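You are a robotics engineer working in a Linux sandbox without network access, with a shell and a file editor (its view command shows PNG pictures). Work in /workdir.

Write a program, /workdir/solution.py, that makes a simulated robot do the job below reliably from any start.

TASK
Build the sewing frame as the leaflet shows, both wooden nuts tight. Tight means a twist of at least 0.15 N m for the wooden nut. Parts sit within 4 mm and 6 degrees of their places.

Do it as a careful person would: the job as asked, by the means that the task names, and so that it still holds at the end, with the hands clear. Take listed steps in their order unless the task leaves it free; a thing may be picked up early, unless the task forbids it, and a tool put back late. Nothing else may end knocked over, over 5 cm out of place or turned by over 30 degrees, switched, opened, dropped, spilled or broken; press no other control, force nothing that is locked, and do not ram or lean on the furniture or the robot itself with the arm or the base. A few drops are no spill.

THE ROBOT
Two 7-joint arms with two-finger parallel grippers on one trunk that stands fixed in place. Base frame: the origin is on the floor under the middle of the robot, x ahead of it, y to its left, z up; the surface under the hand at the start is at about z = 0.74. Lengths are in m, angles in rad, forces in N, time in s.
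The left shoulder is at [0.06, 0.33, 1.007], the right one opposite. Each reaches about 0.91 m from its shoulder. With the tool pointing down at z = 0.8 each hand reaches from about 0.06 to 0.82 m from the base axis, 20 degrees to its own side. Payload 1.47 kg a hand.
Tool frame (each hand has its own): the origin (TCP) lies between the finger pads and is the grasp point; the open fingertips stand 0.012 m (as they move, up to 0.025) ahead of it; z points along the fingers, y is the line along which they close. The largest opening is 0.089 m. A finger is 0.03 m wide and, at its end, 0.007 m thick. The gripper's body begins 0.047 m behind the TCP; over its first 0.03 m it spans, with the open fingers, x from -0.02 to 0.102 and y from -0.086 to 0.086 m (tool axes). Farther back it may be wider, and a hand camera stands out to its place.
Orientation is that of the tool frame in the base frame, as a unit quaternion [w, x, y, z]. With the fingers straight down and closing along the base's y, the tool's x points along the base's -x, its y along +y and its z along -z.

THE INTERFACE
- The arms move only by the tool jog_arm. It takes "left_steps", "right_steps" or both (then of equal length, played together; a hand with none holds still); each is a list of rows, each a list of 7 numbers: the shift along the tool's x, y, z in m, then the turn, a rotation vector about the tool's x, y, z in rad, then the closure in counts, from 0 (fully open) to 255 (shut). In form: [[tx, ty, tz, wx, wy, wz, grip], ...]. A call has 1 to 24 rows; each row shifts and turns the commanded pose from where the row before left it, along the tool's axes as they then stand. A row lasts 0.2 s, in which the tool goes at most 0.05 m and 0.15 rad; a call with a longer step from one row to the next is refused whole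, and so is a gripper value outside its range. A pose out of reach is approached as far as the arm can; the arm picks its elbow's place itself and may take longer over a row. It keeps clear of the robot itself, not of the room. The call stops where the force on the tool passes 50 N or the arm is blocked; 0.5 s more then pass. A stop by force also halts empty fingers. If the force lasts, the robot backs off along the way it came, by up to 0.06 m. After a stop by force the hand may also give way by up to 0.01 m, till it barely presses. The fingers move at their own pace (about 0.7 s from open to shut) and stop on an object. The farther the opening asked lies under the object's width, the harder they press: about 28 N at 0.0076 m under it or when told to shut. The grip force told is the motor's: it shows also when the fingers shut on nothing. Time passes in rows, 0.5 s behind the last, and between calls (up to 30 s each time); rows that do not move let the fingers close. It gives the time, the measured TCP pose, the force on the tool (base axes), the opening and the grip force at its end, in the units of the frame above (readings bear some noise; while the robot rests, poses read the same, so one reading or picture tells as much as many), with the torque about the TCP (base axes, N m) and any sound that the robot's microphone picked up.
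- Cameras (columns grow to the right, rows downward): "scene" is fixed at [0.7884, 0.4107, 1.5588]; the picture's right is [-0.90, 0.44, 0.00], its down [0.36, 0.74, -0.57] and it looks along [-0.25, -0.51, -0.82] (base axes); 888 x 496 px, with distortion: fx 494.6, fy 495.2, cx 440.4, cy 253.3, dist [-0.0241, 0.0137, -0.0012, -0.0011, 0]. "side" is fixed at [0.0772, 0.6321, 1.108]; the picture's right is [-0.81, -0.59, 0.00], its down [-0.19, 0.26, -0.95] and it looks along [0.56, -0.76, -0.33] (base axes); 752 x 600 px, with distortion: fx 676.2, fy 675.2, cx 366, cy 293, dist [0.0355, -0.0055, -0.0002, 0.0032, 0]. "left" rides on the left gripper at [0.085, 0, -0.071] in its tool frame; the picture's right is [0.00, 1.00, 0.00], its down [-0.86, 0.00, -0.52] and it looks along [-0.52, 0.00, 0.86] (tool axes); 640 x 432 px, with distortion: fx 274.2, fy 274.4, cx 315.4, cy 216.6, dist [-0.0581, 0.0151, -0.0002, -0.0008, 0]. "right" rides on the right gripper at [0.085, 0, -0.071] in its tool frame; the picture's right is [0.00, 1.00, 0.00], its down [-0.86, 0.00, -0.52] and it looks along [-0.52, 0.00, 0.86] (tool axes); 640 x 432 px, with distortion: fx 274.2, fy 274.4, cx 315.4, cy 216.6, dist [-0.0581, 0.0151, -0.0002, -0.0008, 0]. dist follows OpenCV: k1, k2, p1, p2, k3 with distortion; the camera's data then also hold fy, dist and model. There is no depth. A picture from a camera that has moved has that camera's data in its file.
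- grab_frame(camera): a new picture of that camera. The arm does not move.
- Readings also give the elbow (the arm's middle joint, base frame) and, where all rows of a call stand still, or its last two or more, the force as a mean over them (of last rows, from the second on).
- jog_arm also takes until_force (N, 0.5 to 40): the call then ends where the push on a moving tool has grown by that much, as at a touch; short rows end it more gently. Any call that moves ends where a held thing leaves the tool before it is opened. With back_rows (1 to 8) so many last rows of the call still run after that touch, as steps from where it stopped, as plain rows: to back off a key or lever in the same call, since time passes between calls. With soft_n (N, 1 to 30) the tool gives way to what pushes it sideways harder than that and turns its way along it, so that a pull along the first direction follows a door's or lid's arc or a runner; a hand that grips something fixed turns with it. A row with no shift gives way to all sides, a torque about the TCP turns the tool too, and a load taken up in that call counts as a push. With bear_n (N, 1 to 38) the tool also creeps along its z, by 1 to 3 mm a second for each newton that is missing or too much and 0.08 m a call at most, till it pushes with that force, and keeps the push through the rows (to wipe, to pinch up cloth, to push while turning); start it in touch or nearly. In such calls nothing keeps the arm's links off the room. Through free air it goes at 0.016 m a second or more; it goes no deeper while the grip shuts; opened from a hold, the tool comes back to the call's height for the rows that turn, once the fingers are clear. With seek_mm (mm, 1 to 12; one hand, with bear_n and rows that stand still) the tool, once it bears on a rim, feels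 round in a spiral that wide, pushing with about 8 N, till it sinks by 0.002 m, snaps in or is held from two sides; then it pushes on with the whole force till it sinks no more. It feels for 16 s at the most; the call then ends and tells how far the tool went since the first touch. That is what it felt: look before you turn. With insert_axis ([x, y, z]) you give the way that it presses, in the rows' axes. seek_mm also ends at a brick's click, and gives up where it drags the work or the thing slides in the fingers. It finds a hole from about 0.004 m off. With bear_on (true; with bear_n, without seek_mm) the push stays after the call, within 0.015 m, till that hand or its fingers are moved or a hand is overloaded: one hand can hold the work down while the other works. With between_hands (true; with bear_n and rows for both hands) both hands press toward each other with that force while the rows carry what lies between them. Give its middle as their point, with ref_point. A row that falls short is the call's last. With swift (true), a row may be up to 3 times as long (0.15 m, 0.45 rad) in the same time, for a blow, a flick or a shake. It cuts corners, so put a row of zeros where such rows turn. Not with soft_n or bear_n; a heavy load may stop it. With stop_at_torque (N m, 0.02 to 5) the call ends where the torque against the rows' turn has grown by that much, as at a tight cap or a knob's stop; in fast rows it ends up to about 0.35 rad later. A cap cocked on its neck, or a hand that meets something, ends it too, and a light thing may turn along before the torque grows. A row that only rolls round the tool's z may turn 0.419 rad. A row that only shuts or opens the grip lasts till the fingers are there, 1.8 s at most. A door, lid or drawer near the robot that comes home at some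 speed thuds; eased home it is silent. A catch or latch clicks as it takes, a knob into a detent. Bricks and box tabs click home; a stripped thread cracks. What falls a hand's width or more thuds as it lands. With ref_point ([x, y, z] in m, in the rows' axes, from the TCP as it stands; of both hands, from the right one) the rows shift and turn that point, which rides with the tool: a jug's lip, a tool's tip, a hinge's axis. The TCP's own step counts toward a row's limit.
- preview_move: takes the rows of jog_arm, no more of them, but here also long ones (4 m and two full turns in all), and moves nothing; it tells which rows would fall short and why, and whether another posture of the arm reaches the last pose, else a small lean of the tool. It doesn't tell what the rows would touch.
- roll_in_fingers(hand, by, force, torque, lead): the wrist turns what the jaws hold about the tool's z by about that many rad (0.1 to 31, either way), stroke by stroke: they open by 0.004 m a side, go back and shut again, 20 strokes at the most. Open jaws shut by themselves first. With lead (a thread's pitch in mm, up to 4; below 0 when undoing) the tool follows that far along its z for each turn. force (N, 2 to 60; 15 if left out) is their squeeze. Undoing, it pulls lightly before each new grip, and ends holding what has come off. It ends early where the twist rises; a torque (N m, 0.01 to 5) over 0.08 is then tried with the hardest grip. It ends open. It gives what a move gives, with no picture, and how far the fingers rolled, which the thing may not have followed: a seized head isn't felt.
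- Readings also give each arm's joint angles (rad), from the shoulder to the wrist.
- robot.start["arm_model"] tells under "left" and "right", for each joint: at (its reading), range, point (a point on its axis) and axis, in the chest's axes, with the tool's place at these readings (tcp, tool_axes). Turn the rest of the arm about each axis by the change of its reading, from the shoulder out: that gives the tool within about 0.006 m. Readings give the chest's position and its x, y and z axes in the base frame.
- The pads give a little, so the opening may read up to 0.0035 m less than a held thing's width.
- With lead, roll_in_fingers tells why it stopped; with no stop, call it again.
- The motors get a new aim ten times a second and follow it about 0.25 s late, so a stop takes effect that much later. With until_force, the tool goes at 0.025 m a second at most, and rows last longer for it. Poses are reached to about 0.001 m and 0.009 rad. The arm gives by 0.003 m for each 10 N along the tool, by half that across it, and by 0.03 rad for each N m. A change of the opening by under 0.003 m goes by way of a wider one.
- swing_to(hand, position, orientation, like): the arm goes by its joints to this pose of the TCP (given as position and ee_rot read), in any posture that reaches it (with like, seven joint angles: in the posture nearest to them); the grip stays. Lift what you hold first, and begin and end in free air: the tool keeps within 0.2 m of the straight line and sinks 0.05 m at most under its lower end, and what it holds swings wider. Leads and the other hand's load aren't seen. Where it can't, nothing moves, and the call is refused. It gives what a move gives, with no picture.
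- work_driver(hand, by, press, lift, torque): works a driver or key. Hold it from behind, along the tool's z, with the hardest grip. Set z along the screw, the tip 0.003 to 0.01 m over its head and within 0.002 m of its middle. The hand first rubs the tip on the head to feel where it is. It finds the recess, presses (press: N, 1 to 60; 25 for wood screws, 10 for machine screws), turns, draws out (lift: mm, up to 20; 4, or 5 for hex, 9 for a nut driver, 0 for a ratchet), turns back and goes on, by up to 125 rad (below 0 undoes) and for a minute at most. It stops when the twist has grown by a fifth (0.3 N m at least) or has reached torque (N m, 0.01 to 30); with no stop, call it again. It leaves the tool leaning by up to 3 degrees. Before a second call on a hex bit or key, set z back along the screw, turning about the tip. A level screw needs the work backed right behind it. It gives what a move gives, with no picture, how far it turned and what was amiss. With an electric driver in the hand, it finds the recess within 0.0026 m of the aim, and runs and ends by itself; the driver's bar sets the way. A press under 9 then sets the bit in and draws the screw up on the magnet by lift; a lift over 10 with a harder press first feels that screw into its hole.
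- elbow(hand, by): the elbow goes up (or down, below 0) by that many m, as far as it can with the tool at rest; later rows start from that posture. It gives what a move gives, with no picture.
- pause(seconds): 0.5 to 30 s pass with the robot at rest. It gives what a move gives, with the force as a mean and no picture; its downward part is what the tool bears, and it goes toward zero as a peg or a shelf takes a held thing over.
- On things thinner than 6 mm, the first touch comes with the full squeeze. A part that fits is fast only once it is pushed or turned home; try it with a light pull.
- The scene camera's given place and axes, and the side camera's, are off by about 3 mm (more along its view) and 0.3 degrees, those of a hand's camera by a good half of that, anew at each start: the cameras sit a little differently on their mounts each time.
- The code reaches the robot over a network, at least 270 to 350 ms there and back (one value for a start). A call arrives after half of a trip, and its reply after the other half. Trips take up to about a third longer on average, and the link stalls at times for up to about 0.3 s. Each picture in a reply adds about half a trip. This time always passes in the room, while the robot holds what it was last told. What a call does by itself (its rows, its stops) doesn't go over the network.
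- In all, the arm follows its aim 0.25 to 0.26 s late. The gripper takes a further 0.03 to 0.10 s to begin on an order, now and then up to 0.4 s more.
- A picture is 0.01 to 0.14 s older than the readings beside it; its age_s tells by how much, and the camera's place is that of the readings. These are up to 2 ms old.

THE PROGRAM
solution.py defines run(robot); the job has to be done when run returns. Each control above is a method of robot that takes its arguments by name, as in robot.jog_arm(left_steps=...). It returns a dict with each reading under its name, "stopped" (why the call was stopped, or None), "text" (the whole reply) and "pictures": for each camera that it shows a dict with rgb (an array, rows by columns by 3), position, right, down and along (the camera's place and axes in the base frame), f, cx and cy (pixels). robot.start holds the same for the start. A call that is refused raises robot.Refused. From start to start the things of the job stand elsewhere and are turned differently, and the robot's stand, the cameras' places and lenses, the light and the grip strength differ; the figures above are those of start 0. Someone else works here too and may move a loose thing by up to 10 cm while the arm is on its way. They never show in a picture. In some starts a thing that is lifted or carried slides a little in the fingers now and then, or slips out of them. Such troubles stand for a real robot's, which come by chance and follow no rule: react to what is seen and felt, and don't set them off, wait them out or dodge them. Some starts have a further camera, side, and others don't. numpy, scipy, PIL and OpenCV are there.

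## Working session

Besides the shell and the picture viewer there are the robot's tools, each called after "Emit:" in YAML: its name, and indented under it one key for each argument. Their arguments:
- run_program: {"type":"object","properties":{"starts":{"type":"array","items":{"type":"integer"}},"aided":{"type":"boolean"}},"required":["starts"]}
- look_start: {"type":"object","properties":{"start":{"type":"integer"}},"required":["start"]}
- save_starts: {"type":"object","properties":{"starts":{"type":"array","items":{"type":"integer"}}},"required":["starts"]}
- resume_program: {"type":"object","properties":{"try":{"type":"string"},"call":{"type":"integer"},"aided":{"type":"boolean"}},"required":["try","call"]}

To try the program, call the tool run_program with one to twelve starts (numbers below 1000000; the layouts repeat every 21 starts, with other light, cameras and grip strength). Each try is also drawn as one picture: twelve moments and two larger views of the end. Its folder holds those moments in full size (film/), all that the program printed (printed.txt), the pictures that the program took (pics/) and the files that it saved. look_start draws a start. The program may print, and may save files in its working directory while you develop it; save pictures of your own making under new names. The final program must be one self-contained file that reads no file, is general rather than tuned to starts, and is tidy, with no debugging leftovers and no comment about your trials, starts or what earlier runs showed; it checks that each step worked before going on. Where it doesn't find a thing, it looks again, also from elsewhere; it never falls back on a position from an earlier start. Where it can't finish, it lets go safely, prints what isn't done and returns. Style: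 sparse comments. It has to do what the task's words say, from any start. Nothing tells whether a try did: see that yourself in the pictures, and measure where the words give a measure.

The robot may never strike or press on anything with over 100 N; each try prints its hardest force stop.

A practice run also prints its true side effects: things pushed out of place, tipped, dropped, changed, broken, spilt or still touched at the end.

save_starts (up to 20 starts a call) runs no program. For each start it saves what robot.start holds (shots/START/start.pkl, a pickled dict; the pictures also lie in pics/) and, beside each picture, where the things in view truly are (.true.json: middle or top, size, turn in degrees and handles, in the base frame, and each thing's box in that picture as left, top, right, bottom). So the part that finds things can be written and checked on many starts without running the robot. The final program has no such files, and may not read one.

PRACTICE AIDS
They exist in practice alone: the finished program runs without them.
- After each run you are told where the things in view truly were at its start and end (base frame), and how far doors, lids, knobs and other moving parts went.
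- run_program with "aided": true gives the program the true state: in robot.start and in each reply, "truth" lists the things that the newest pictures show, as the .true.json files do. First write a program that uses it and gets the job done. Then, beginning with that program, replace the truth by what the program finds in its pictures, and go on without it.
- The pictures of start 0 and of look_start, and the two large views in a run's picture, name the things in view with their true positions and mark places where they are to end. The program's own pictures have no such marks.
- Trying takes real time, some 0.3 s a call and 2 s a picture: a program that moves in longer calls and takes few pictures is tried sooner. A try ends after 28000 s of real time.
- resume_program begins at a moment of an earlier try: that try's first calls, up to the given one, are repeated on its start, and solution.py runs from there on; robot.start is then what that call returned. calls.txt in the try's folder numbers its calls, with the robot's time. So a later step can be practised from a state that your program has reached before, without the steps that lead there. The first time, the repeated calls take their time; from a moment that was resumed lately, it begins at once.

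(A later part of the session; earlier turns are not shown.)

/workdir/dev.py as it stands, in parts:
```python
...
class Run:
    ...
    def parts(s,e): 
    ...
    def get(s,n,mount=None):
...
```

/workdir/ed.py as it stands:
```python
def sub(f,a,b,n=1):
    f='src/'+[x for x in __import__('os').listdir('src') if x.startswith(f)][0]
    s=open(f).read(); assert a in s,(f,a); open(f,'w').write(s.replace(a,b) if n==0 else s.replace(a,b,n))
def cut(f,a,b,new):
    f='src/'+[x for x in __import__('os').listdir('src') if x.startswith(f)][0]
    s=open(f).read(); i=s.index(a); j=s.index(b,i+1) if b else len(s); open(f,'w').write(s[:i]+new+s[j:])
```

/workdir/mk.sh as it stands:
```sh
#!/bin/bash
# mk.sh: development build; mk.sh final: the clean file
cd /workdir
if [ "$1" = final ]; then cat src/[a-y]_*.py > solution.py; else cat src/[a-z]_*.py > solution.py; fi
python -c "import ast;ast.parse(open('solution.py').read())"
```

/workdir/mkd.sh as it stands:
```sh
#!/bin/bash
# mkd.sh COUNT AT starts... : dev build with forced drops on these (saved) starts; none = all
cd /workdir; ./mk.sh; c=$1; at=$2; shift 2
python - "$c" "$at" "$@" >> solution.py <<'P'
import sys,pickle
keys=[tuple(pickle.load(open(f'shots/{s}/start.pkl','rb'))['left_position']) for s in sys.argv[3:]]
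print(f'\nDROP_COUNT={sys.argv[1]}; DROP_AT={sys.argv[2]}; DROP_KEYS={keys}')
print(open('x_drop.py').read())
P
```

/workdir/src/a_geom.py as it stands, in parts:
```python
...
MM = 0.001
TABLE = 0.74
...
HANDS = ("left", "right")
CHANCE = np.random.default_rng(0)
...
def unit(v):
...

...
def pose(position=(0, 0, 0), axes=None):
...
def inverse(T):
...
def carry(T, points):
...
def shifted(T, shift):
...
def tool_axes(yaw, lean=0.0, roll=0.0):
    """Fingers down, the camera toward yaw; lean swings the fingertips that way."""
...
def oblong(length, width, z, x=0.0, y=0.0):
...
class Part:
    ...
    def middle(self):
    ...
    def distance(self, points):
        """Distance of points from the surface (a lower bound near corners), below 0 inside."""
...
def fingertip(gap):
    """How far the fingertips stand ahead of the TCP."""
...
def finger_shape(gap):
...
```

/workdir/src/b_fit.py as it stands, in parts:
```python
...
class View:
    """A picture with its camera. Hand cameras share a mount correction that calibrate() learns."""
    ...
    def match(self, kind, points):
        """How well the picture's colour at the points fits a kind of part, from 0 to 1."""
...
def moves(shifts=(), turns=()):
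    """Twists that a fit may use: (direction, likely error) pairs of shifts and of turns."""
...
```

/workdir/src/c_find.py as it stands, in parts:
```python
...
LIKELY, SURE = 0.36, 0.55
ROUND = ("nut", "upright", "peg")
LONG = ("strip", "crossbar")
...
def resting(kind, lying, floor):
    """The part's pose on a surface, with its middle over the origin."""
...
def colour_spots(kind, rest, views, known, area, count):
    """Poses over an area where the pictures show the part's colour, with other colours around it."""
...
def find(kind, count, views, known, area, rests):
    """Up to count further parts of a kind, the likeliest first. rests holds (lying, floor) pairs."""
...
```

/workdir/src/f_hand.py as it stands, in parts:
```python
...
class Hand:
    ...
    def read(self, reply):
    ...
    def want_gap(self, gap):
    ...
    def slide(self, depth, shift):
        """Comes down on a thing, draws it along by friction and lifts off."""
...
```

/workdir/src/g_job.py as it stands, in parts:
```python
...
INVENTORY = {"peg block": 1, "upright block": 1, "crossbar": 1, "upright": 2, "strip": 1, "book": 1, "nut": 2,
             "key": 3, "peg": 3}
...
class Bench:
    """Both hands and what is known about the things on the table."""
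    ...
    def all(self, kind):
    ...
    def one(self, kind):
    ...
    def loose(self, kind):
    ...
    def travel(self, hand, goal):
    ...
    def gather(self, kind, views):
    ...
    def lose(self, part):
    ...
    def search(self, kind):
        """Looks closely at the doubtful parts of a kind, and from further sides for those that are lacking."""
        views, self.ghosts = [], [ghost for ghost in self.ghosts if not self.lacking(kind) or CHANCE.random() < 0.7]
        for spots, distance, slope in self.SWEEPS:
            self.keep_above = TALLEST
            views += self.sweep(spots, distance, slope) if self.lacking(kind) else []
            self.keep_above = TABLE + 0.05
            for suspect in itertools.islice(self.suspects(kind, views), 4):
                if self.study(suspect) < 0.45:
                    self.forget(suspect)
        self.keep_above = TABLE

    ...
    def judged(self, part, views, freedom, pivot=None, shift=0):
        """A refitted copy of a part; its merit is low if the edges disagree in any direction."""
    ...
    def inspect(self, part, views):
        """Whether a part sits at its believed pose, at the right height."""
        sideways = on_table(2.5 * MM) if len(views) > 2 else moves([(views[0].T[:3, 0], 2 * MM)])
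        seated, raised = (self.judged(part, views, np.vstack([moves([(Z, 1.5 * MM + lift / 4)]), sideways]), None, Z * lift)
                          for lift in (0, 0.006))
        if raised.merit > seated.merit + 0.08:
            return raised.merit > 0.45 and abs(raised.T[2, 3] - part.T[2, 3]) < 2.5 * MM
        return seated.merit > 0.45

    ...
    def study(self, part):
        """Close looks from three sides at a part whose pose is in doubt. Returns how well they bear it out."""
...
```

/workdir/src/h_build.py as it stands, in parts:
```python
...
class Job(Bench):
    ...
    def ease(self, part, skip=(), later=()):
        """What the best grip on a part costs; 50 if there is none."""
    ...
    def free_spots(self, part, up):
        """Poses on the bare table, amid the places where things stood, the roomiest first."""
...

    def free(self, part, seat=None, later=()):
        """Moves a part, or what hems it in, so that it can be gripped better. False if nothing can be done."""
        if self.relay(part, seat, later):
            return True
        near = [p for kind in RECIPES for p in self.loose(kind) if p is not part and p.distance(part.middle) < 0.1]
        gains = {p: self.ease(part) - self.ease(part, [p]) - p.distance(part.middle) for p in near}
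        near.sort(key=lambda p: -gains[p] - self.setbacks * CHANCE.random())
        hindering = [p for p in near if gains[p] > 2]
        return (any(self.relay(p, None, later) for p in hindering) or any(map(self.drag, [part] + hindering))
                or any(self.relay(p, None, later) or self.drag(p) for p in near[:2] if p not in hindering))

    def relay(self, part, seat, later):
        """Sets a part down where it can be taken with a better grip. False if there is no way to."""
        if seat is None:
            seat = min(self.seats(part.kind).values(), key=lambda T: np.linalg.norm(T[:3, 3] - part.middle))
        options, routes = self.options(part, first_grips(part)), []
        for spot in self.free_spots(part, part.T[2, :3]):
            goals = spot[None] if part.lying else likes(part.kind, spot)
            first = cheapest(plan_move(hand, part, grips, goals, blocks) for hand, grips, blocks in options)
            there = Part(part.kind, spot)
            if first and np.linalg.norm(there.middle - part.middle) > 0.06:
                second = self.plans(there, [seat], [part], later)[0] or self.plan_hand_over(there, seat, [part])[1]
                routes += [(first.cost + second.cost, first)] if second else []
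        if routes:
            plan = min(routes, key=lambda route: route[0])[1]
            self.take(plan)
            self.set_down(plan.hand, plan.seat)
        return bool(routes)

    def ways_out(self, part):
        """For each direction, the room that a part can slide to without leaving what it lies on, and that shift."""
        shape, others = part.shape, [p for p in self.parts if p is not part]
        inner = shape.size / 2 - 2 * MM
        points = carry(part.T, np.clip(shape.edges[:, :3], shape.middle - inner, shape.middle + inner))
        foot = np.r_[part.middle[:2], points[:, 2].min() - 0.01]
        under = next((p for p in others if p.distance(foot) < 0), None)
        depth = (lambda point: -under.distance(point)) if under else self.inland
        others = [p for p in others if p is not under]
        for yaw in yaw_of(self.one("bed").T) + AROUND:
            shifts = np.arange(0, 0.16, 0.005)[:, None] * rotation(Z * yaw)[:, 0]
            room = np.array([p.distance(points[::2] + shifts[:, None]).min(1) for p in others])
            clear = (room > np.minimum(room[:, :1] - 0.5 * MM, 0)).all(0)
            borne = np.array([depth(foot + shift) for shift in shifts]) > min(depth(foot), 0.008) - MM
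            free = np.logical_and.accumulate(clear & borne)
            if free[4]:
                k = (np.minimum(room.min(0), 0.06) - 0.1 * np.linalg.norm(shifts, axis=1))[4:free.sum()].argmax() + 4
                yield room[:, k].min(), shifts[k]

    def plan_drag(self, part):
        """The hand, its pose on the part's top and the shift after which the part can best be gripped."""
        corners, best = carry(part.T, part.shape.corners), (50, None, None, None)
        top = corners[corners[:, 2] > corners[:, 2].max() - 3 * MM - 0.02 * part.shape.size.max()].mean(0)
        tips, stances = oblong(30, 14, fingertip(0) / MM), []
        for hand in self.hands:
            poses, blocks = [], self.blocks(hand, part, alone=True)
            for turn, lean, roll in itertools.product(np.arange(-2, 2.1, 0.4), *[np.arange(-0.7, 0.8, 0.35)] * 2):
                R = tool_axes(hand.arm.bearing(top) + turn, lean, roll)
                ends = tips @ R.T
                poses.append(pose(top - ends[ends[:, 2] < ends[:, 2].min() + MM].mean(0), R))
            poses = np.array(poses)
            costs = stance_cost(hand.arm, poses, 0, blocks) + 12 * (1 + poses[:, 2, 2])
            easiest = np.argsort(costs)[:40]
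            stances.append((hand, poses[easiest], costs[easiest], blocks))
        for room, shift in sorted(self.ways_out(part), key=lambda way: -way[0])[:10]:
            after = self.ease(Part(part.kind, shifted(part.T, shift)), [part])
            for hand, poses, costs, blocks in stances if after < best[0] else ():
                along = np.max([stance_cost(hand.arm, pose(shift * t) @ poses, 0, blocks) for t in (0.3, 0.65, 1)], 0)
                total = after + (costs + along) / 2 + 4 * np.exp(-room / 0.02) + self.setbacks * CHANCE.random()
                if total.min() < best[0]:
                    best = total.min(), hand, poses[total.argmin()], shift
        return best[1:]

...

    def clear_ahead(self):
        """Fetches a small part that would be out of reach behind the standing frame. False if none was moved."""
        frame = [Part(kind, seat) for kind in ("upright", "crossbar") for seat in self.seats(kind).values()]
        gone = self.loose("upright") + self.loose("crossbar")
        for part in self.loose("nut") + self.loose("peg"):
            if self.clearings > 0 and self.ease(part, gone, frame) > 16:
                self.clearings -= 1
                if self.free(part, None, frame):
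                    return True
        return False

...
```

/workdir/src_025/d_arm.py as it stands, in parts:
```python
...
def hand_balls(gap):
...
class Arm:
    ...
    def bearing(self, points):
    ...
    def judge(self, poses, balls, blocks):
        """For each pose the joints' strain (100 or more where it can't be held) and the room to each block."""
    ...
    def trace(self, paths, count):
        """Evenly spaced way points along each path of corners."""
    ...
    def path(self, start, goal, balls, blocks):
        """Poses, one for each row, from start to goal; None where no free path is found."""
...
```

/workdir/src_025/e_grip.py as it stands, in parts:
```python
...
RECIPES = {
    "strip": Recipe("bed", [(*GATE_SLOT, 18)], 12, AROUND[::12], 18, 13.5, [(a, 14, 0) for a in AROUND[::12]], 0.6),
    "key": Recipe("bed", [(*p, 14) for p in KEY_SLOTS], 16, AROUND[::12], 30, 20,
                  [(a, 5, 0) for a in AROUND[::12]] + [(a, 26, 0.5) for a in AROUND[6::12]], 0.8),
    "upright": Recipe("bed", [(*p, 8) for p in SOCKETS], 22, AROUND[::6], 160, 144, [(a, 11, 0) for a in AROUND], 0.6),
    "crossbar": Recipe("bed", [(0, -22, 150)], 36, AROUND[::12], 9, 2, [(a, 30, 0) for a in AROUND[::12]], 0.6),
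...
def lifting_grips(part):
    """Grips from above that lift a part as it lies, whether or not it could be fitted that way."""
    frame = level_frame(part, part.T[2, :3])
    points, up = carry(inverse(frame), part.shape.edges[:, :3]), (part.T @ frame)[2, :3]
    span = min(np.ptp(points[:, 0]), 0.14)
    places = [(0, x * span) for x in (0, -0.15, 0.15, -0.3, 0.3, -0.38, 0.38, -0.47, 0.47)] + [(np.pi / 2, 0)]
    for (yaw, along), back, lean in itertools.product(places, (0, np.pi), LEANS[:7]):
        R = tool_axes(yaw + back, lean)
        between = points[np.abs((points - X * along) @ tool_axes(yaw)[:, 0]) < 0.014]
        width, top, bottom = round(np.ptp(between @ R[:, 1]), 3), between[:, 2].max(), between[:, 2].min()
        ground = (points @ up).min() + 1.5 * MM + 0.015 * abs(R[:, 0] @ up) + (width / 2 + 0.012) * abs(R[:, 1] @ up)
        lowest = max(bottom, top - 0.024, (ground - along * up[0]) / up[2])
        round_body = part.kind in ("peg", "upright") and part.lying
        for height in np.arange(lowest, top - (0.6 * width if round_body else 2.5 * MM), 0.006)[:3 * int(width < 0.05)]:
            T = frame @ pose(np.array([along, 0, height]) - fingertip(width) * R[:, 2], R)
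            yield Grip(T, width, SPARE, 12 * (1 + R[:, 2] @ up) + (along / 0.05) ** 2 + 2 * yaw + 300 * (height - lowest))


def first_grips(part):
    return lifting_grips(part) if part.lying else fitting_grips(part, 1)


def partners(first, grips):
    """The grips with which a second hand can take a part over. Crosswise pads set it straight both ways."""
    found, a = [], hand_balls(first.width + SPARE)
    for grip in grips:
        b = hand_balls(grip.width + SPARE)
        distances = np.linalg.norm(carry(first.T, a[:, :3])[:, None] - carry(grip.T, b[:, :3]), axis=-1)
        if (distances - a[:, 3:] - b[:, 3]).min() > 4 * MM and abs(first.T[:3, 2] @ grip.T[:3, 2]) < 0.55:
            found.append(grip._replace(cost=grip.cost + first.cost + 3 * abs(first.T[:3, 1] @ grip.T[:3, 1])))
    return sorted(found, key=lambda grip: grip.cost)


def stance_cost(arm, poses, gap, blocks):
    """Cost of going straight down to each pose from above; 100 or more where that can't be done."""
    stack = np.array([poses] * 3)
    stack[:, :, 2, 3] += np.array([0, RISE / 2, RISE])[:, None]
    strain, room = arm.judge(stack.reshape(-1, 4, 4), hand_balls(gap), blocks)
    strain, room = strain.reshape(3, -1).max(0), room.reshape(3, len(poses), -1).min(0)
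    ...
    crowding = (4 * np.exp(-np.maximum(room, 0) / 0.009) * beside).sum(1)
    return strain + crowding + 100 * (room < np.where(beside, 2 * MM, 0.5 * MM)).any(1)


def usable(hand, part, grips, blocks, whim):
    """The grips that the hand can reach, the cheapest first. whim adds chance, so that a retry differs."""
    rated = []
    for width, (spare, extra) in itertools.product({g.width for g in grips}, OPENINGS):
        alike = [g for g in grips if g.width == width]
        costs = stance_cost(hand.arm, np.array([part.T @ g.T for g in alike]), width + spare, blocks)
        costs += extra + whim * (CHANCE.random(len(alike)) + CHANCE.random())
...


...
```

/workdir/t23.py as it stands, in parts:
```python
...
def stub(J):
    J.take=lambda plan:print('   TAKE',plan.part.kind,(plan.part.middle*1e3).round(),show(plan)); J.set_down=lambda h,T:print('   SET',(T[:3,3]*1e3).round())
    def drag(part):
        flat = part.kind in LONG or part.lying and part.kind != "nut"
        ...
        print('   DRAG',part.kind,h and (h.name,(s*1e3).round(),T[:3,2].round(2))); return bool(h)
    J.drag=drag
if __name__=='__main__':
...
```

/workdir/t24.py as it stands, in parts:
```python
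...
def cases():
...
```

View /workdir/v/a.png

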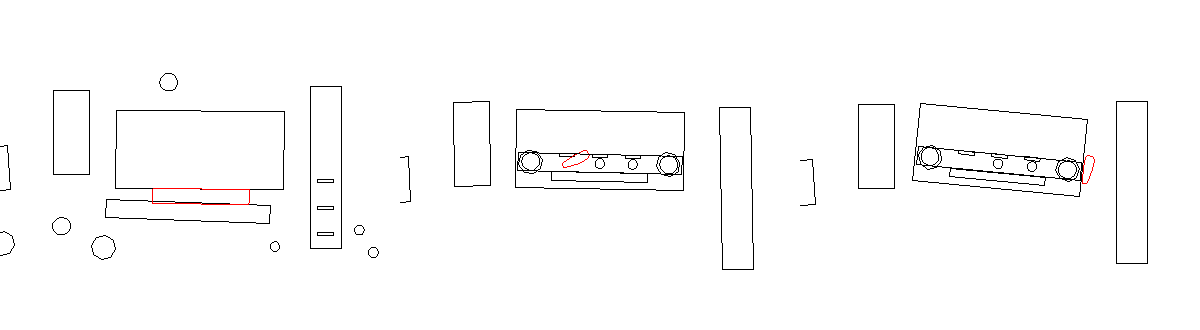

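```bash
cd /workdir; export OMP_NUM_THREADS=1 OPENBLAS_NUM_THREADS=1; cat > e29.py <<'E'
from ed import *
sub('e_','span = min(np.ptp(points[:, 0]), 0.14)','span = np.ptp(points[:, 0]) * (0.8 if part.shape.size.max() > 0.1 else 1)')
sub('e_','lifting_grips(part) if part.lying else','lifting_grips(part) if part.lying or part.kind in LONG else')
sub('e_','''def partners(first''','''def crest(part):
    """The middle of a part's highest stretch."""
    corners = carry(part.T, part.shape.corners)
    return corners[corners[:, 2] > corners[:, 2].max() - 3 * MM - 0.02 * part.shape.size.max()].mean(0)


def pressing_poses(arm, part):
    """Poses in which the shut fingertips bear on a part: with their face if it is round, else with an edge."""
    top, tips, poses = crest(part), oblong(30, 14, fingertip(0) / MM), []
    radius = part.shape.size.min() / 2
    aside = 0.5 * radius * unit(np.cross(part.T[:3, part.shape.size.argmax()], Z))
    for turn, lean, roll in itertools.product(np.arange(-2, 2.1, 0.33), *[np.arange(-0.75, 0.8, 0.25)] * 2):
        R = tool_axes(arm.bearing(top) + turn, lean, roll)
        ends = tips @ R.T
        if part.kind in ROUND:
            poses.append(pose(top - radius * (Z + R[:, 2]) - ends.mean(0), R))
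        else:
            poses += [pose(top + k * aside - ends[ends[:, 2] < ends[:, 2].min() + MM].mean(0), R) for k in (-2, 0, 2)]
    return np.array(poses)


def partners(first''')
sub('e_','aside = 0.5 * radius *','aside = 0.55 * radius *')
sub('e_','for k in (-2, 0, 2)]','for k in (-1, 0, 1)]')
cut('h_','    def free(self','    def relay(self','''    def free(self, part, seat=None, later=()):
        """Moves a part, or what hems it in, so that it can be gripped better. False if nothing can be done."""
        if self.relay(part, seat, later):
            return True
        near = [p for kind in RECIPES for p in self.loose(kind) if p is not part and p.distance(part.middle) < 0.1]
        near.sort(key=lambda p: p.distance(part.middle))
        cost = self.ease(part)
        hindering = [p for p in near if p.distance(part.middle) < 0.025 or self.ease(part, [p]) < cost - 2]
        return (any(self.relay(p, None, later) for p in hindering) or self.drag(part, hindering)
                or any(self.relay(p, None, later) for p in near if p not in hindering))

''')
sub('h_','''        under = next((p for p in others''','''        if part.kind == "peg":
            points = points[np.linalg.norm(points - crest(part), axis=1) < 0.018]
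        under = next((p for p in others''')
cut('h_','    def plan_drag','    def clear_ahead','''    def drags(self, part, target):
        """Ways to slide a part so that the target can be gripped: cost, part, hand, its pose on the part, shift."""
        stances = []
        for hand in self.hands:
            poses, blocks = pressing_poses(hand.arm, part), self.blocks(hand, part, alone=True)
            costs = stance_cost(hand.arm, poses, 0, blocks) + 12 * (1 + poses[:, 2, 2])
            easiest = np.argsort(costs)[:40]
            stances.append((hand, poses[easiest], costs[easiest], blocks))
        for room, shift in sorted(self.ways_out(part), key=lambda way: -way[0])[:10]:
            there = Part(part.kind, shifted(part.T, shift))
            after = self.ease(there, [part]) if part is target else self.ease(target, [part], [there])
            after = min(after, 30) + 8 * np.exp(-room / 0.02) + self.setbacks * CHANCE.random()
            for hand, poses, costs, blocks in stances:
                along = np.max([stance_cost(hand.arm, pose(shift * t) @ poses, 0, blocks) for t in (0.3, 0.65, 1)], 0)
                total = costs + along
                if total.min() < 100:
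                    yield after + total.min() / 2, part, hand, poses[total.argmin()], shift

    def drag(self, target, hindering):
        """Slides a hemmed-in part or a neighbour, with the shut fingertips pressed on it. False if there is no way to."""
        flat = [p for p in [target] + hindering if p.kind in LONG or p.lying and p.kind != "nut"]
        ways = [way for part in flat for way in self.drags(part, target)]
        if ways:
            _, part, hand, T, shift = min(ways, key=lambda way: way[0])
            hand.want_gap(0)
            self.travel(hand, shifted(T, Z * 0.035))
            hand.slide(0.045, shift)
            part.T, self.setbacks = shifted(part.T, shift), self.setbacks + 1
            if self.study(part) < LIKELY:
                self.lose(part)
        return bool(ways)

''')
E
python e29.py; ./mk.sh; python - <<'E'
s=open('t23.py').read()
i=s.index('    def drag(part)'); j=s.index('    J.drag=drag')
s=s[:i]+'''    def drag(target,hindering):
        flat = [p for p in [target] + hindering if p.kind in LONG or p.lying and p.kind != "nut"]
        ways = [way for part in flat for way in J.drags(part, target)]
        if ways:
            c,p,h,T,s=min(ways,key=lambda w:w[0]); print('   DRAG',p.kind,round(c,1),h.name,(s*1e3).round(),T[:3,2].round(2))
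        return bool(ways)
'''+s[j:]
open('t23.py','w').write(s)
E
python t23.py
```

```text
025_start31 False 0.9243266582489014
   TAKE peg [ 821. -110.  763.] right c1.8 w16+14
   SET [563.  64. 740.]
025_start33 True 3.7153687477111816
   DRAG crossbar 34.9 right [-18.  18.   0.] [-0.25 -0.01 -0.97]
025_start24 [ 0.63818518 -0.13277791  0.76523151] True 7.873459100723267
025_start28 [ 0.61850306 -0.03739059  0.77936184] False 1.3867645263671875
   DRAG peg 4.8 left [-112.   42.    0.] [ 0.48  0.03 -0.88]
023_start22 [ 0.57823068 -0.24252441  0.74852721] True 2.7407798767089844
   TAKE crossbar [307.   3. 748.] right c6.4 w30+14
   SET [243.  43. 740.]
023_start23 [0.33865234 0.01449253 0.74746324] True 2.3661327362060547
   DRAG peg 9.1 right [-119.   11.    0.] [-0.14  0.51 -0.85]
22 50 True
```

```bash
cd /workdir; export OMP_NUM_THREADS=1 OPENBLAS_NUM_THREADS=1; cat > t25.py <<'E'
from t24 import *
for run,J,p in cases():
    B=inverse(J.one('bed').T)
    if p.kind=='crossbar': print(J.ease(p),len(J.free_spots(p,p.T[2,:3])),[(carry(B,T[:3,3])*1e3).round()[:2].tolist() for T in J.free_spots(p,p.T[2,:3])]); print([(q.kind,(carry(B,q.middle)*1e3).round()[:2].tolist()) for q in J.parts])
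    if '28' in run:
        print(carry(B,crest(p)),[(round(a*1e3),(B[:3,:3]@s*1e3).round()[:2].tolist()) for a,s in J.ways_out(p)])
        for h in J.hands:
            P=pressing_poses(h.arm,p); c=stance_cost(h.arm,P,0,J.blocks(h,p,alone=True)); k=c.argmin(); print(h.name,c[k],P[k][:3,2].round(2),(c<100).sum())
E
python t25.py
```

```text
50 6 [[8.0, -125.0], [8.0, -125.0], [-272.0, -125.0], [-272.0, -125.0], [-272.0, -45.0], [-272.0, -45.0]]
[('bed', [0.0, 0.0]), ('leaflet', [39.0, 268.0]), ('peg block', [210.0, -30.0]), ('upright block', [-215.0, 30.0]), ('crossbar', [-20.0, -102.0]), ('upright', [-52.0, 113.0]), ('upright', [-231.0, -127.0]), ('book', [-344.0, -30.0]), ('nut', [-329.0, -156.0]), ('nut', [-161.0, -163.0]), ('key', [209.0, -52.0]), ('key', [209.0, -140.0]), ('key', [209.0, -96.0]), ('peg', [265.0, -134.0]), ('peg', [289.0, -171.0]), ('peg', [125.0, -161.0]), ('strip', [2.0, -77.0])]
[-0.03321325 -0.01306853  0.04494094] []
left 111.69016809639223 [ 0.68 -0.02 -0.73] 0
right 112.12948930170424 [ 0.51 -0.12 -0.85] 0
```

```bash
cd /workdir; export OMP_NUM_THREADS=1 OPENBLAS_NUM_THREADS=1; cat > t25.py <<'E'
from t24 import *
def why(J,h,p,P,gap,n=3,rise=(0,.025,.05)):
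    bl=J.blocks(h,p,alone=True); names=['table','wall','post']+['arm']*11+[q.kind for q in J.parts if q is not p]
    S=[h.arm.judge(np.array([shifted(T,Z*z) for T in P]),hand_balls(gap),bl) for z in rise]
    st=np.max([s for s,_ in S],0); ro=np.min([r for _,r in S],0)
    for k in np.argsort(-(ro.min(1)-0.003*(ro.min(1)==0))+(st>=100))[:n]: print('  ',h.name,P[k][:3,2].round(2),P[k][:3,0].round(1),round(st[k],1),[(names[j],round(ro[k,j]*1e3,1)) for j in np.argsort(ro[k])[:3]])
for run,J,p in cases():
    if p.kind=='crossbar':
        G=list(first_grips(p)); print(len(G),{g.width for g in G})
        for h in J.hands: why(J,h,p,np.array([p.T@g.T for g in G if g.width<.04]),0.035)
    if '28' in run:
        for h in J.hands: why(J,h,p,pressing_poses(h.arm,p),0); why(J,h,p,pressing_poses(h.arm,p),0,2,(0,.015))
E
python t25.py
```

```text
216 {np.float64(0.03)}
   left [ 0.01  0.17 -0.98] [-0.  -1.  -0.2] 0.1 [('bed', np.float64(1.9)), ('table', np.float64(2.4)), ('strip', np.float64(3.9))]
   left [ 0.01  0.17 -0.98] [-0.  -1.  -0.2] 0.1 [('bed', np.float64(1.9)), ('strip', np.float64(5.3)), ('table', np.float64(8.4))]
   left [ 0.01  0.17 -0.98] [0.  1.  0.2] 0.6 [('bed', np.float64(1.9)), ('strip', np.float64(5.3)), ('table', np.float64(8.4))]
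   right [ 0.01  0.17 -0.98] [-0.  -1.  -0.2] 0.1 [('bed', np.float64(1.9)), ('table', np.float64(2.4)), ('strip', np.float64(3.9))]
   right [ 0.01  0.17 -0.98] [-0.  -1.  -0.2] 0.1 [('bed', np.float64(1.9)), ('strip', np.float64(5.3)), ('table', np.float64(8.4))]
   right [ 0.01  0.17 -0.98] [0.  1.  0.2] 0.0 [('bed', np.float64(1.9)), ('strip', np.float64(5.3)), ('table', np.float64(8.4))]
   left [ 0.75  0.16 -0.64] [-0.5 -0.6 -0.7] 0.8 [('strip', np.float64(-1.1)), ('crossbar', np.float64(0.2)), ('bed', np.float64(1.8))]
   left [ 0.69  0.14 -0.71] [-0.6 -0.4 -0.7] 0.5 [('crossbar', np.float64(-1.2)), ('key', np.float64(0.5)), ('strip', np.float64(0.6))]
   left [ 0.69  0.48 -0.54] [-0.  -0.7 -0.7] 0.2 [('peg', np.float64(-5.2)), ('crossbar', np.float64(-2.7)), ('strip', np.float64(-2.2))]
   left [ 0.68 -0.02 -0.73] [-0. -1.  0.] 1.0 [('strip', np.float64(2.0)), ('key', np.float64(2.0)), ('crossbar', np.float64(3.1))]
   left [ 0.69  0.16 -0.71] [-0.  -1.  -0.2] 0.4 [('strip', np.float64(0.6)), ('key', np.float64(2.1)), ('crossbar', np.float64(3.3))]
   right [ 0.72 -0.27 -0.64] [-0.4  0.6 -0.7] 0.9 [('crossbar', np.float64(-2.3)), ('strip', np.float64(-0.5)), ('bed', np.float64(1.8))]
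   right [ 0.66 -0.24 -0.71] [-0.6  0.5 -0.7] 0.6 [('crossbar', np.float64(-3.8)), ('strip', np.float64(0.9)), ('bed', np.float64(3.2))]
   right [-0.44  0.55 -0.71] [ 0.6 -0.4 -0.7] 0.5 [('crossbar', np.float64(-3.9)), ('key', np.float64(-3.5)), ('bed', np.float64(3.2))]
   right [ 0.66 -0.24 -0.71] [-0.6  0.5 -0.7] 0.6 [('strip', np.float64(0.9)), ('bed', np.float64(3.2)), ('key', np.float64(3.4))]
   right [ 0.65 -0.27 -0.71] [ 0.1  1.  -0.2] 0.5 [('crossbar', np.float64(0.6)), ('key', np.float64(0.6)), ('strip', np.float64(1.2))]
```

```bash
cd /workdir; export OMP_NUM_THREADS=1 OPENBLAS_NUM_THREADS=1; nproc; cat > e30.py <<'E'
from ed import *
sub('e_','def stance_cost(arm, poses, gap, blocks):','def stance_cost(arm, poses, gap, blocks, margin=2 * MM):')
sub('e_','(room < np.where(beside, 2 * MM, 0.5 * MM))','(room < np.where(beside, margin, margin / 4))')
sub('e_','''whim adds chance, so that a retry differs."""
    rated = []
''','''With whim, a retry differs and may fit tighter."""
    rated, margin = [], 2 * MM / (1 + whim * CHANCE.random())
''')
sub('e_','width + spare, blocks)','width + spare, blocks, margin)')
E
python e30.py; ./mk.sh; python t23.py 2>&1 | sed -n 5,8p; cat > t26.py <<'E'
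# survey regression on logged runs
from dev import *
import sys,time
from multiprocessing import Pool
def one(d):
    r=Run(d); s=[e for e in r.ev if e['tag']=='survey'][0]; old=r.parts(s); t=time.time()
    M={h:s['hands'][h]['mount'] for h in HANDS}; V=[]
    for n in range(1,s['pics']+1):
        e=[e for e in r.pics if e['pics']==n][0]; V.append(r.get(n,M[e['tag'][4:]])[0])
    for h in HANDS:
        j=json.load(open(f'{r.d}/pics/000_{h}.json')); j['rgb']=cv2.imread(f'{r.d}/pics/000_{h}.png')[:,:,::-1]; v=View(j,M[h]); v.fingers=Part('fingers',v.given@inverse(s['hands'][h]['camera']),finger_shape(.089)); V.append(v)
    J=Bench.__new__(Bench); J.parts=old[:2]; J.ghosts=[]; J.surveyed=False
    for k in INVENTORY: J.gather(k,V)
    out=[]
    for p in old[2:]:
        c=J.all(p.kind); q=min(c,key=lambda q:np.linalg.norm(q.middle-p.middle)) if c else None
        dd=np.linalg.norm(q.middle-p.middle) if q else 9
        if dd>0.002 or q.merit<SURE: out.append((p.kind,round(dd*1e3),q and round(q.merit,2)))
    return d,out,round(time.time()-t)
if __name__=='__main__':
    ds=[os.path.basename(d) for d in sorted(glob.glob('runs/0'+sys.argv[1]+'_*')) if os.path.exists(d+'/trace.pkl')]
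    R=Pool(4).map(one,ds)
    for x in R:
        if x[1]: print(x)
    print(len(R),np.mean([x[2] for x in R]))
E
ls runs/025_start22/pics | head -4; time python t26.py "2[0-5]"
```

```text
1
   DRAG crossbar 34.9 right [-18.  18.   0.] [-0.25 -0.01 -0.97]
025_start24 [ 0.63818518 -0.13277791  0.76523151] True 7.842426538467407
025_start28 [ 0.61850306 -0.03739059  0.77936184] False 1.3887851238250732
   DRAG peg 4.8 left [-112.   42.    0.] [ 0.48  0.03 -0.88]
000_left.json
000_left.png
000_right.json
000_right.png
('020_start10', [('key', 0, np.float64(0.47)), ('key', 0, np.float64(0.44))], 33)
('022_start11', [('key', 0, np.float64(0.55))], 48)
('023_start11', [('key', 0, np.float64(0.55)), ('key', 0, np.float64(0.55))], 43)
('024_start0', [('key', 0, np.float64(0.46)), ('key', 0, np.float64(0.41))], 33)
('025_start30', [('peg', 227, np.float64(0.8))], 19)
('025_start33', [('key', 0, np.float64(0.55))], 25)
41 21.048780487804876
real	3m45.662s
user	7m24.529s
sys	0m2.170s
```

```bash
cd /workdir; export OMP_NUM_THREADS=1 OPENBLAS_NUM_THREADS=1; cat runs/02[0-5]_*/log.txt | grep "^< study" | python -c "
import sys,re,numpy as np,collections
D=collections.defaultdict(list);G=[]
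for l in sys.stdin:
    m=re.match(r'< study (\w+) true-belief \[(.*?)\].* ([0-9.]+)\s*$',l)
    if m:
        e=np.linalg.norm([float(x) for x in m[2].split()]); (D[m[1]] if e<12 else G).append(float(m[3]))
for k,v in D.items(): print(k,len(v),sorted(v)[:7])
print('ghost',sorted(G)[-8:],len(G))
"; grep "^    = peg" runs/025_start30/log.txt | head -4; cat >> t26.py <<'E'
E
cat > t27.py <<'E'
from dev import *
r=Run('025_start30'); s=[e for e in r.ev if e['tag']=='survey'][0]; old=r.parts(s)
M={h:s['hands'][h]['mount'] for h in HANDS}; V=[]
for n in range(1,s['pics']+1):
    e=[e for e in r.pics if e['pics']==n][0]; V.append(r.get(n,M[e['tag'][4:]])[0])
known=[p for p in old if p.kind!='peg']; area=old[0].middle[:2]+np.array([[-0.28, -0.39], [0.28, 0.42]])
print([(p.middle*1e3).round() for p in old if p.kind=='peg'])
print([(T[:2,3]*1e3).round().tolist() for T in colour_spots('peg',resting('peg',False,TABLE),V,known,area,25)])
print([((p.middle*1e3).round(),p.merit) for p in find('peg',3,V,known,area,[(False,TABLE)])])
E
python t27.py
```

```text
upright 12 [0.6, 0.63, 0.63, 0.63, 0.64, 0.69, 0.7]
nut 38 [0.41, 0.59, 0.6, 0.66, 0.66, 0.71, 0.71]
key 11 [0.49, 0.6, 0.63, 0.64, 0.69, 0.69, 0.69]
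crossbar 10 [0.34, 0.61, 0.62, 0.69, 0.76, 0.78, 0.78]
peg 53 [0.34, 0.34, 0.43, 0.53, 0.54, 0.58, 0.6]
strip 30 [0.49, 0.56, 0.57, 0.65, 0.67, 0.67, 0.7]
ghost [0.67, 0.68, 0.75, 0.94, 0.98, 0.99, 0.99, 0.99] 52
    = peg block [513.3 -265.0 757.0] 0.86   true-belief [-0.3 -0.0 0.0] yaw 0.4 tilt 0/0.0
    = peg [657.4 -91.8 763.0] 0.71   true-belief [-0.4 -0.2 0.0] yaw 0.0 tilt 0/0.0
    = peg [333.5 -288.5 763.0] 0.70   true-belief [-0.5 -0.5 0.0] yaw 0.0 tilt 0/0.0
    = peg [719.9 125.8 774.5] 0.45   true-belief [-62.9 -217.8 -11.5] yaw -0.1 tilt 0/87.3
[array([657., -92., 763.]), array([ 333., -288.,  763.]), array([720., 126., 775.])]
[[657.0, -93.0], [333.0, -288.0], [600.0, -279.0], [522.0, 297.0], [717.0, 114.0], [735.0, 384.0], [711.0, 102.0], [780.0, 384.0], [471.0, 291.0], [753.0, 384.0], [726.0, 369.0], [720.0, 141.0], [495.0, 291.0], [243.0, 384.0], [270.0, 384.0], [372.0, -366.0], [498.0, 315.0], [495.0, -357.0], [738.0, -222.0], [723.0, -225.0], [789.0, -228.0], [483.0, 336.0], [462.0, -351.0], [288.0, 189.0], [771.0, -225.0]]
[(array([ 600., -278.,  770.]), np.float64(0.8579084544286537)), (array([657., -92., 763.]), np.float64(0.815632765617051)), (array([ 333., -288.,  763.]), np.float64(0.7412513086460505))]
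```

```bash
cd /workdir; export OMP_NUM_THREADS=1 OPENBLAS_NUM_THREADS=1; sed -i 's/if self.study(suspect) < 0.45:/if self.study(suspect) < CONFIRMED:/' src/g_job.py; cat > t27.py <<'E'
from dev import *
import time
r=Run('025_start22')
for e in [e for e in r.ev if e['tag']=='resurvey'][-4:]:
    V=[r.get(n)[0] for n in range(e['pics']-5,e['pics']+1)]
    J=Bench.__new__(Bench); J.parts=[p for p in r.parts(e) if p.seat or p.kind!='peg']; J.ghosts=[]; J.surveyed=False; t=time.time()
    J.gather('peg',V); print([((p.middle*1e3).round(),round(p.merit,2)) for p in J.loose('peg')],round(time.time()-t))
out=[]
for d in sorted(glob.glob('runs/02[2-5]_*')):
    r=Run(os.path.basename(d)); c=[e for e in r.ev if e['tag']=='inspect' and any(k=='crossbar' and T[2,3]>.85 for k,T,_ in e['parts'])]
    if not c: continue
    e=c[0]; v,_=r.get(e['pics']); J=Bench.__new__(Bench); J.parts=r.parts(e); J.hands=[]; p=J.one('crossbar')
    f=np.vstack([moves([(Z,1.5*MM)]),moves([(v.T[:3,0],2*MM)])]); out.append((round(J.judged(p,[v],f).merit,2),J.inspect(p,[v]),d[5:]))
print(sorted(out)[:8],np.median([o[0] for o in out]))
E
python t27.py
```

```text
[(array([837., 340., 759.]), np.float64(0.44))] 12
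[(array([ 606., -217.,  751.]), np.float64(0.65))] 3
[(array([ 606., -217.,  751.]), np.float64(0.66))] 4
[(array([616., 265., 758.]), np.float64(0.44))] 12
[(np.float64(0.02), np.False_, '023_start17'), (np.float64(0.09), np.False_, '022_start19'), (np.float64(0.47), np.True_, '025_start33'), (np.float64(0.64), np.True_, '022_start12'), (np.float64(0.64), np.True_, '023_start12'), (np.float64(0.66), np.True_, '025_start31'), (np.float64(0.67), np.True_, '022_start14'), (np.float64(0.68), np.True_, '025_start26')] 0.74
```

```bash
cd /workdir; sed -i 's/        return seated.merit > 0.45/        return seated.merit > CONFIRMED/' src/g_job.py; cat runs/023_start17/printed.txt; ./lg.sh 023_start17 150 | awk '/^> take crossbar/{f=1} f' | grep -v "pic[0-9]\|^    fit" | head -50
```

```text
Trouble: the upright slipped out.
Trouble: the crossbar doesn't look seated.
The sewing frame is built.
VERDICT ok worst 1.1 []
> take crossbar[395.2 56.1 748.0] left cost 2.4 lean -10 w 30+14
  #250 t467 l n12  5} [394.8 52.5 768.6] F[-0.8, 0.6, 0.3] w44.0  
< take crossbar e [2.1 96.9 -0.3] yaw 0.6 tilt 0/0.2 
> put crossbar[394.9 56.1 798.3] left cost 2.4 lean -10 w 30+14
    held crossbar e [2.4 96.3 -0.3] yaw 0.5 tilt 0/0.3
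  #256 t477 l n7  5} [489.1 -13.2 957.2] F[0.2, -0.1, -1.4] w29.9  
  #257 t483 l n24  5} [488.8 -13.7 921.6] F[-0.5, -0.2, 3.3] w29.9  
  #258 t485 l n7  5} [489.0 -14.2 910.0] F[-0.1, -0.1, 1.6] w29.9  
< insert crossbar e [2.6 89.5 35.8] yaw -0.1 tilt 20/0.5 False
    held crossbar e [2.9 88.7 35.8] yaw -0.1 tilt 20/0.6
< put crossbar e [2.9 88.7 34.8] yaw -0.1 tilt 19/0.6 
< inspect crossbar e [61.7 52.3 -120.0] yaw -5.2 tilt 180/0.0 False
> resurvey  
< resurvey  
> study crossbar[551.2 44.4 778.0] 
< study crossbar e [-0.7 -0.4 0.0] yaw -0.1 tilt 180/0.0 0.76
> take crossbar[551.7 43.4 778.0] right cost 3.3 lean 10 w 30+14
  #334 t638 r n12  5} [551.2 39.0 798.9] F[0.5, 0.2, -0.2] w43.8  
< take crossbar e [0.5 0.4 -0.6] yaw -0.2 tilt 180/0.1 
> put crossbar[551.5 42.6 827.6] right cost 3.3 lean 10 w 30+14
    held crossbar e [-0.7 0.2 -0.6] yaw -0.1 tilt 180/0.2
  #340 t648 r n7  5} [488.5 -15.4 957.7] F[-0.5, 0.3, -0.9] w29.8  
  #342 t655 r n24  5} [489.3 -14.6 923.1] F[0.0, 0.5, -0.1] w29.8  
  #343 t657 r n8  5} [489.8 -14.8 919.2] F[0.5, 0.3, 0.5] w29.8   7 : touch
< insert crossbar e [-0.0 -0.1 0.0] yaw -0.0 tilt 180/0.2 True
< put crossbar e [-0.0 -0.1 0.0] yaw -0.0 tilt 180/0.2 
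< inspect crossbar e [0.5 -0.3 0.0] yaw -0.2 tilt 180/0.0 True
> take nut[330.7 156.3 747.0] right cost 2.0 lean 0 w 39+14
  #353 t673 r n12  5} [333.1 155.5 767.8] F[-0.6, -0.1, 0.2] w52.7  
< take nut e [-1.0 0.8 -0.6] yaw -1.0 tilt 0/0.2 
> put nut[332.0 156.2 797.6] right cost 2.0 lean 0 w 39+14
    held nut e [-1.5 0.5 0.3] yaw -1.5 tilt 0/0.1
  #360 t686 r n7  5} [485.1 -126.5 955.5] F[0.2, -0.6, 0.9] w39.6  
  #361 t688 r n14  5} [486.6 -125.8 951.6] F[-0.5, 0.5, 0.9] w39.6   7 : touch
  #362 t690 r n8 {'bear_n': 8, 'soft_n': 1, 'insert_axis': [-0.0032042514697961065, 8.684430710272399e-09, 0.999994866373082]} [486.6 -125.8 951.5] F[
  #363 t692 r n4  1} [485.6 -126.4 951.4] F[0.6, -0.4, -0.3] w39.6   2 : touch
  #365 t696 r n13  5} [486.2 -125.7 943.7] F[-0.6, -0.1, -0.3] w39.6   10 : touch
< insert nut e [-0.2 1.1 -0.1] yaw -1.0 tilt 1/0.2 True
< put nut e [-0.2 1.1 -0.1] yaw -1.0 tilt 1/0.2 
> screw nut[486.2 -125.1 923.1] right cost 2.0 lean 0 w 39+14
  #367 t738 roll r n0 {'by': 12.566370614359172, 'torque': 0.28, 'lead': 2.0} [485.5 -126.8 940.6] F[0.6, 0.1, -0.9] w59.0  fingers rolled: 12.566 | s
  #369 t789 roll r n0 {'by': 12.566370614359172, 'torque': 0.28, 'lead': 2.0} [484.6 -125.9 937.2] F[-0.3, -0.6, -0.7] w59.0  fingers rolled: 12.566 |
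  #371 t840 roll r n0 {'by': 12.566370614359172, 'torque': 0.28, 'lead': 2.0} [484.5 -127.0 933.3] F[0.4, -0.2, 0.6] w59.0  fingers rolled: 12.566 | s
  #373 t854 roll r n0 {'by': 12.566370614359172, 'torque': 0.28, 'lead': 2.0} [486.5 -125.3 935.0] F[0.0, 1.3, 0.8] w59.0  fingers rolled: 0.209 | str
< screw nut e [-0.6 -0.8 -0.3] yaw -0.5 tilt 0/0.0 
< inspect nut e [-0.6 -0.8 -0.3] yaw -0.5 tilt 0/0.0 True
> take nut[320.9 289.7 747.0] left cost 3.1 lean 0 w 39+14
  #385 t872 l n12  5} [320.6 289.3 766.6] F[-0.3, 0.4, 0.0] w53.6  
< take nut e [2.2 -0.1 0.2] yaw -0.6 tilt 0/0.2 
> put nut[320.8 289.1 797.8] left cost 3.1 lean 0 w 39+14
```

```bash
cd /workdir; ./mkd.sh 3 None; python - <<'E'
import pyflakes.api,sys
E
python -m pyflakes solution.py 2>&1 | head; tail -32 solution.py | head -4
```

```text
python3.13: No module named pyflakes
DROP_COUNT=3; DROP_AT=None; DROP_KEYS=[]

# forced drops
Traceback (most recent call last):
  File "<stdin>", line 1, in <module>
ModuleNotFoundError: No module named 'pyflakes'
```

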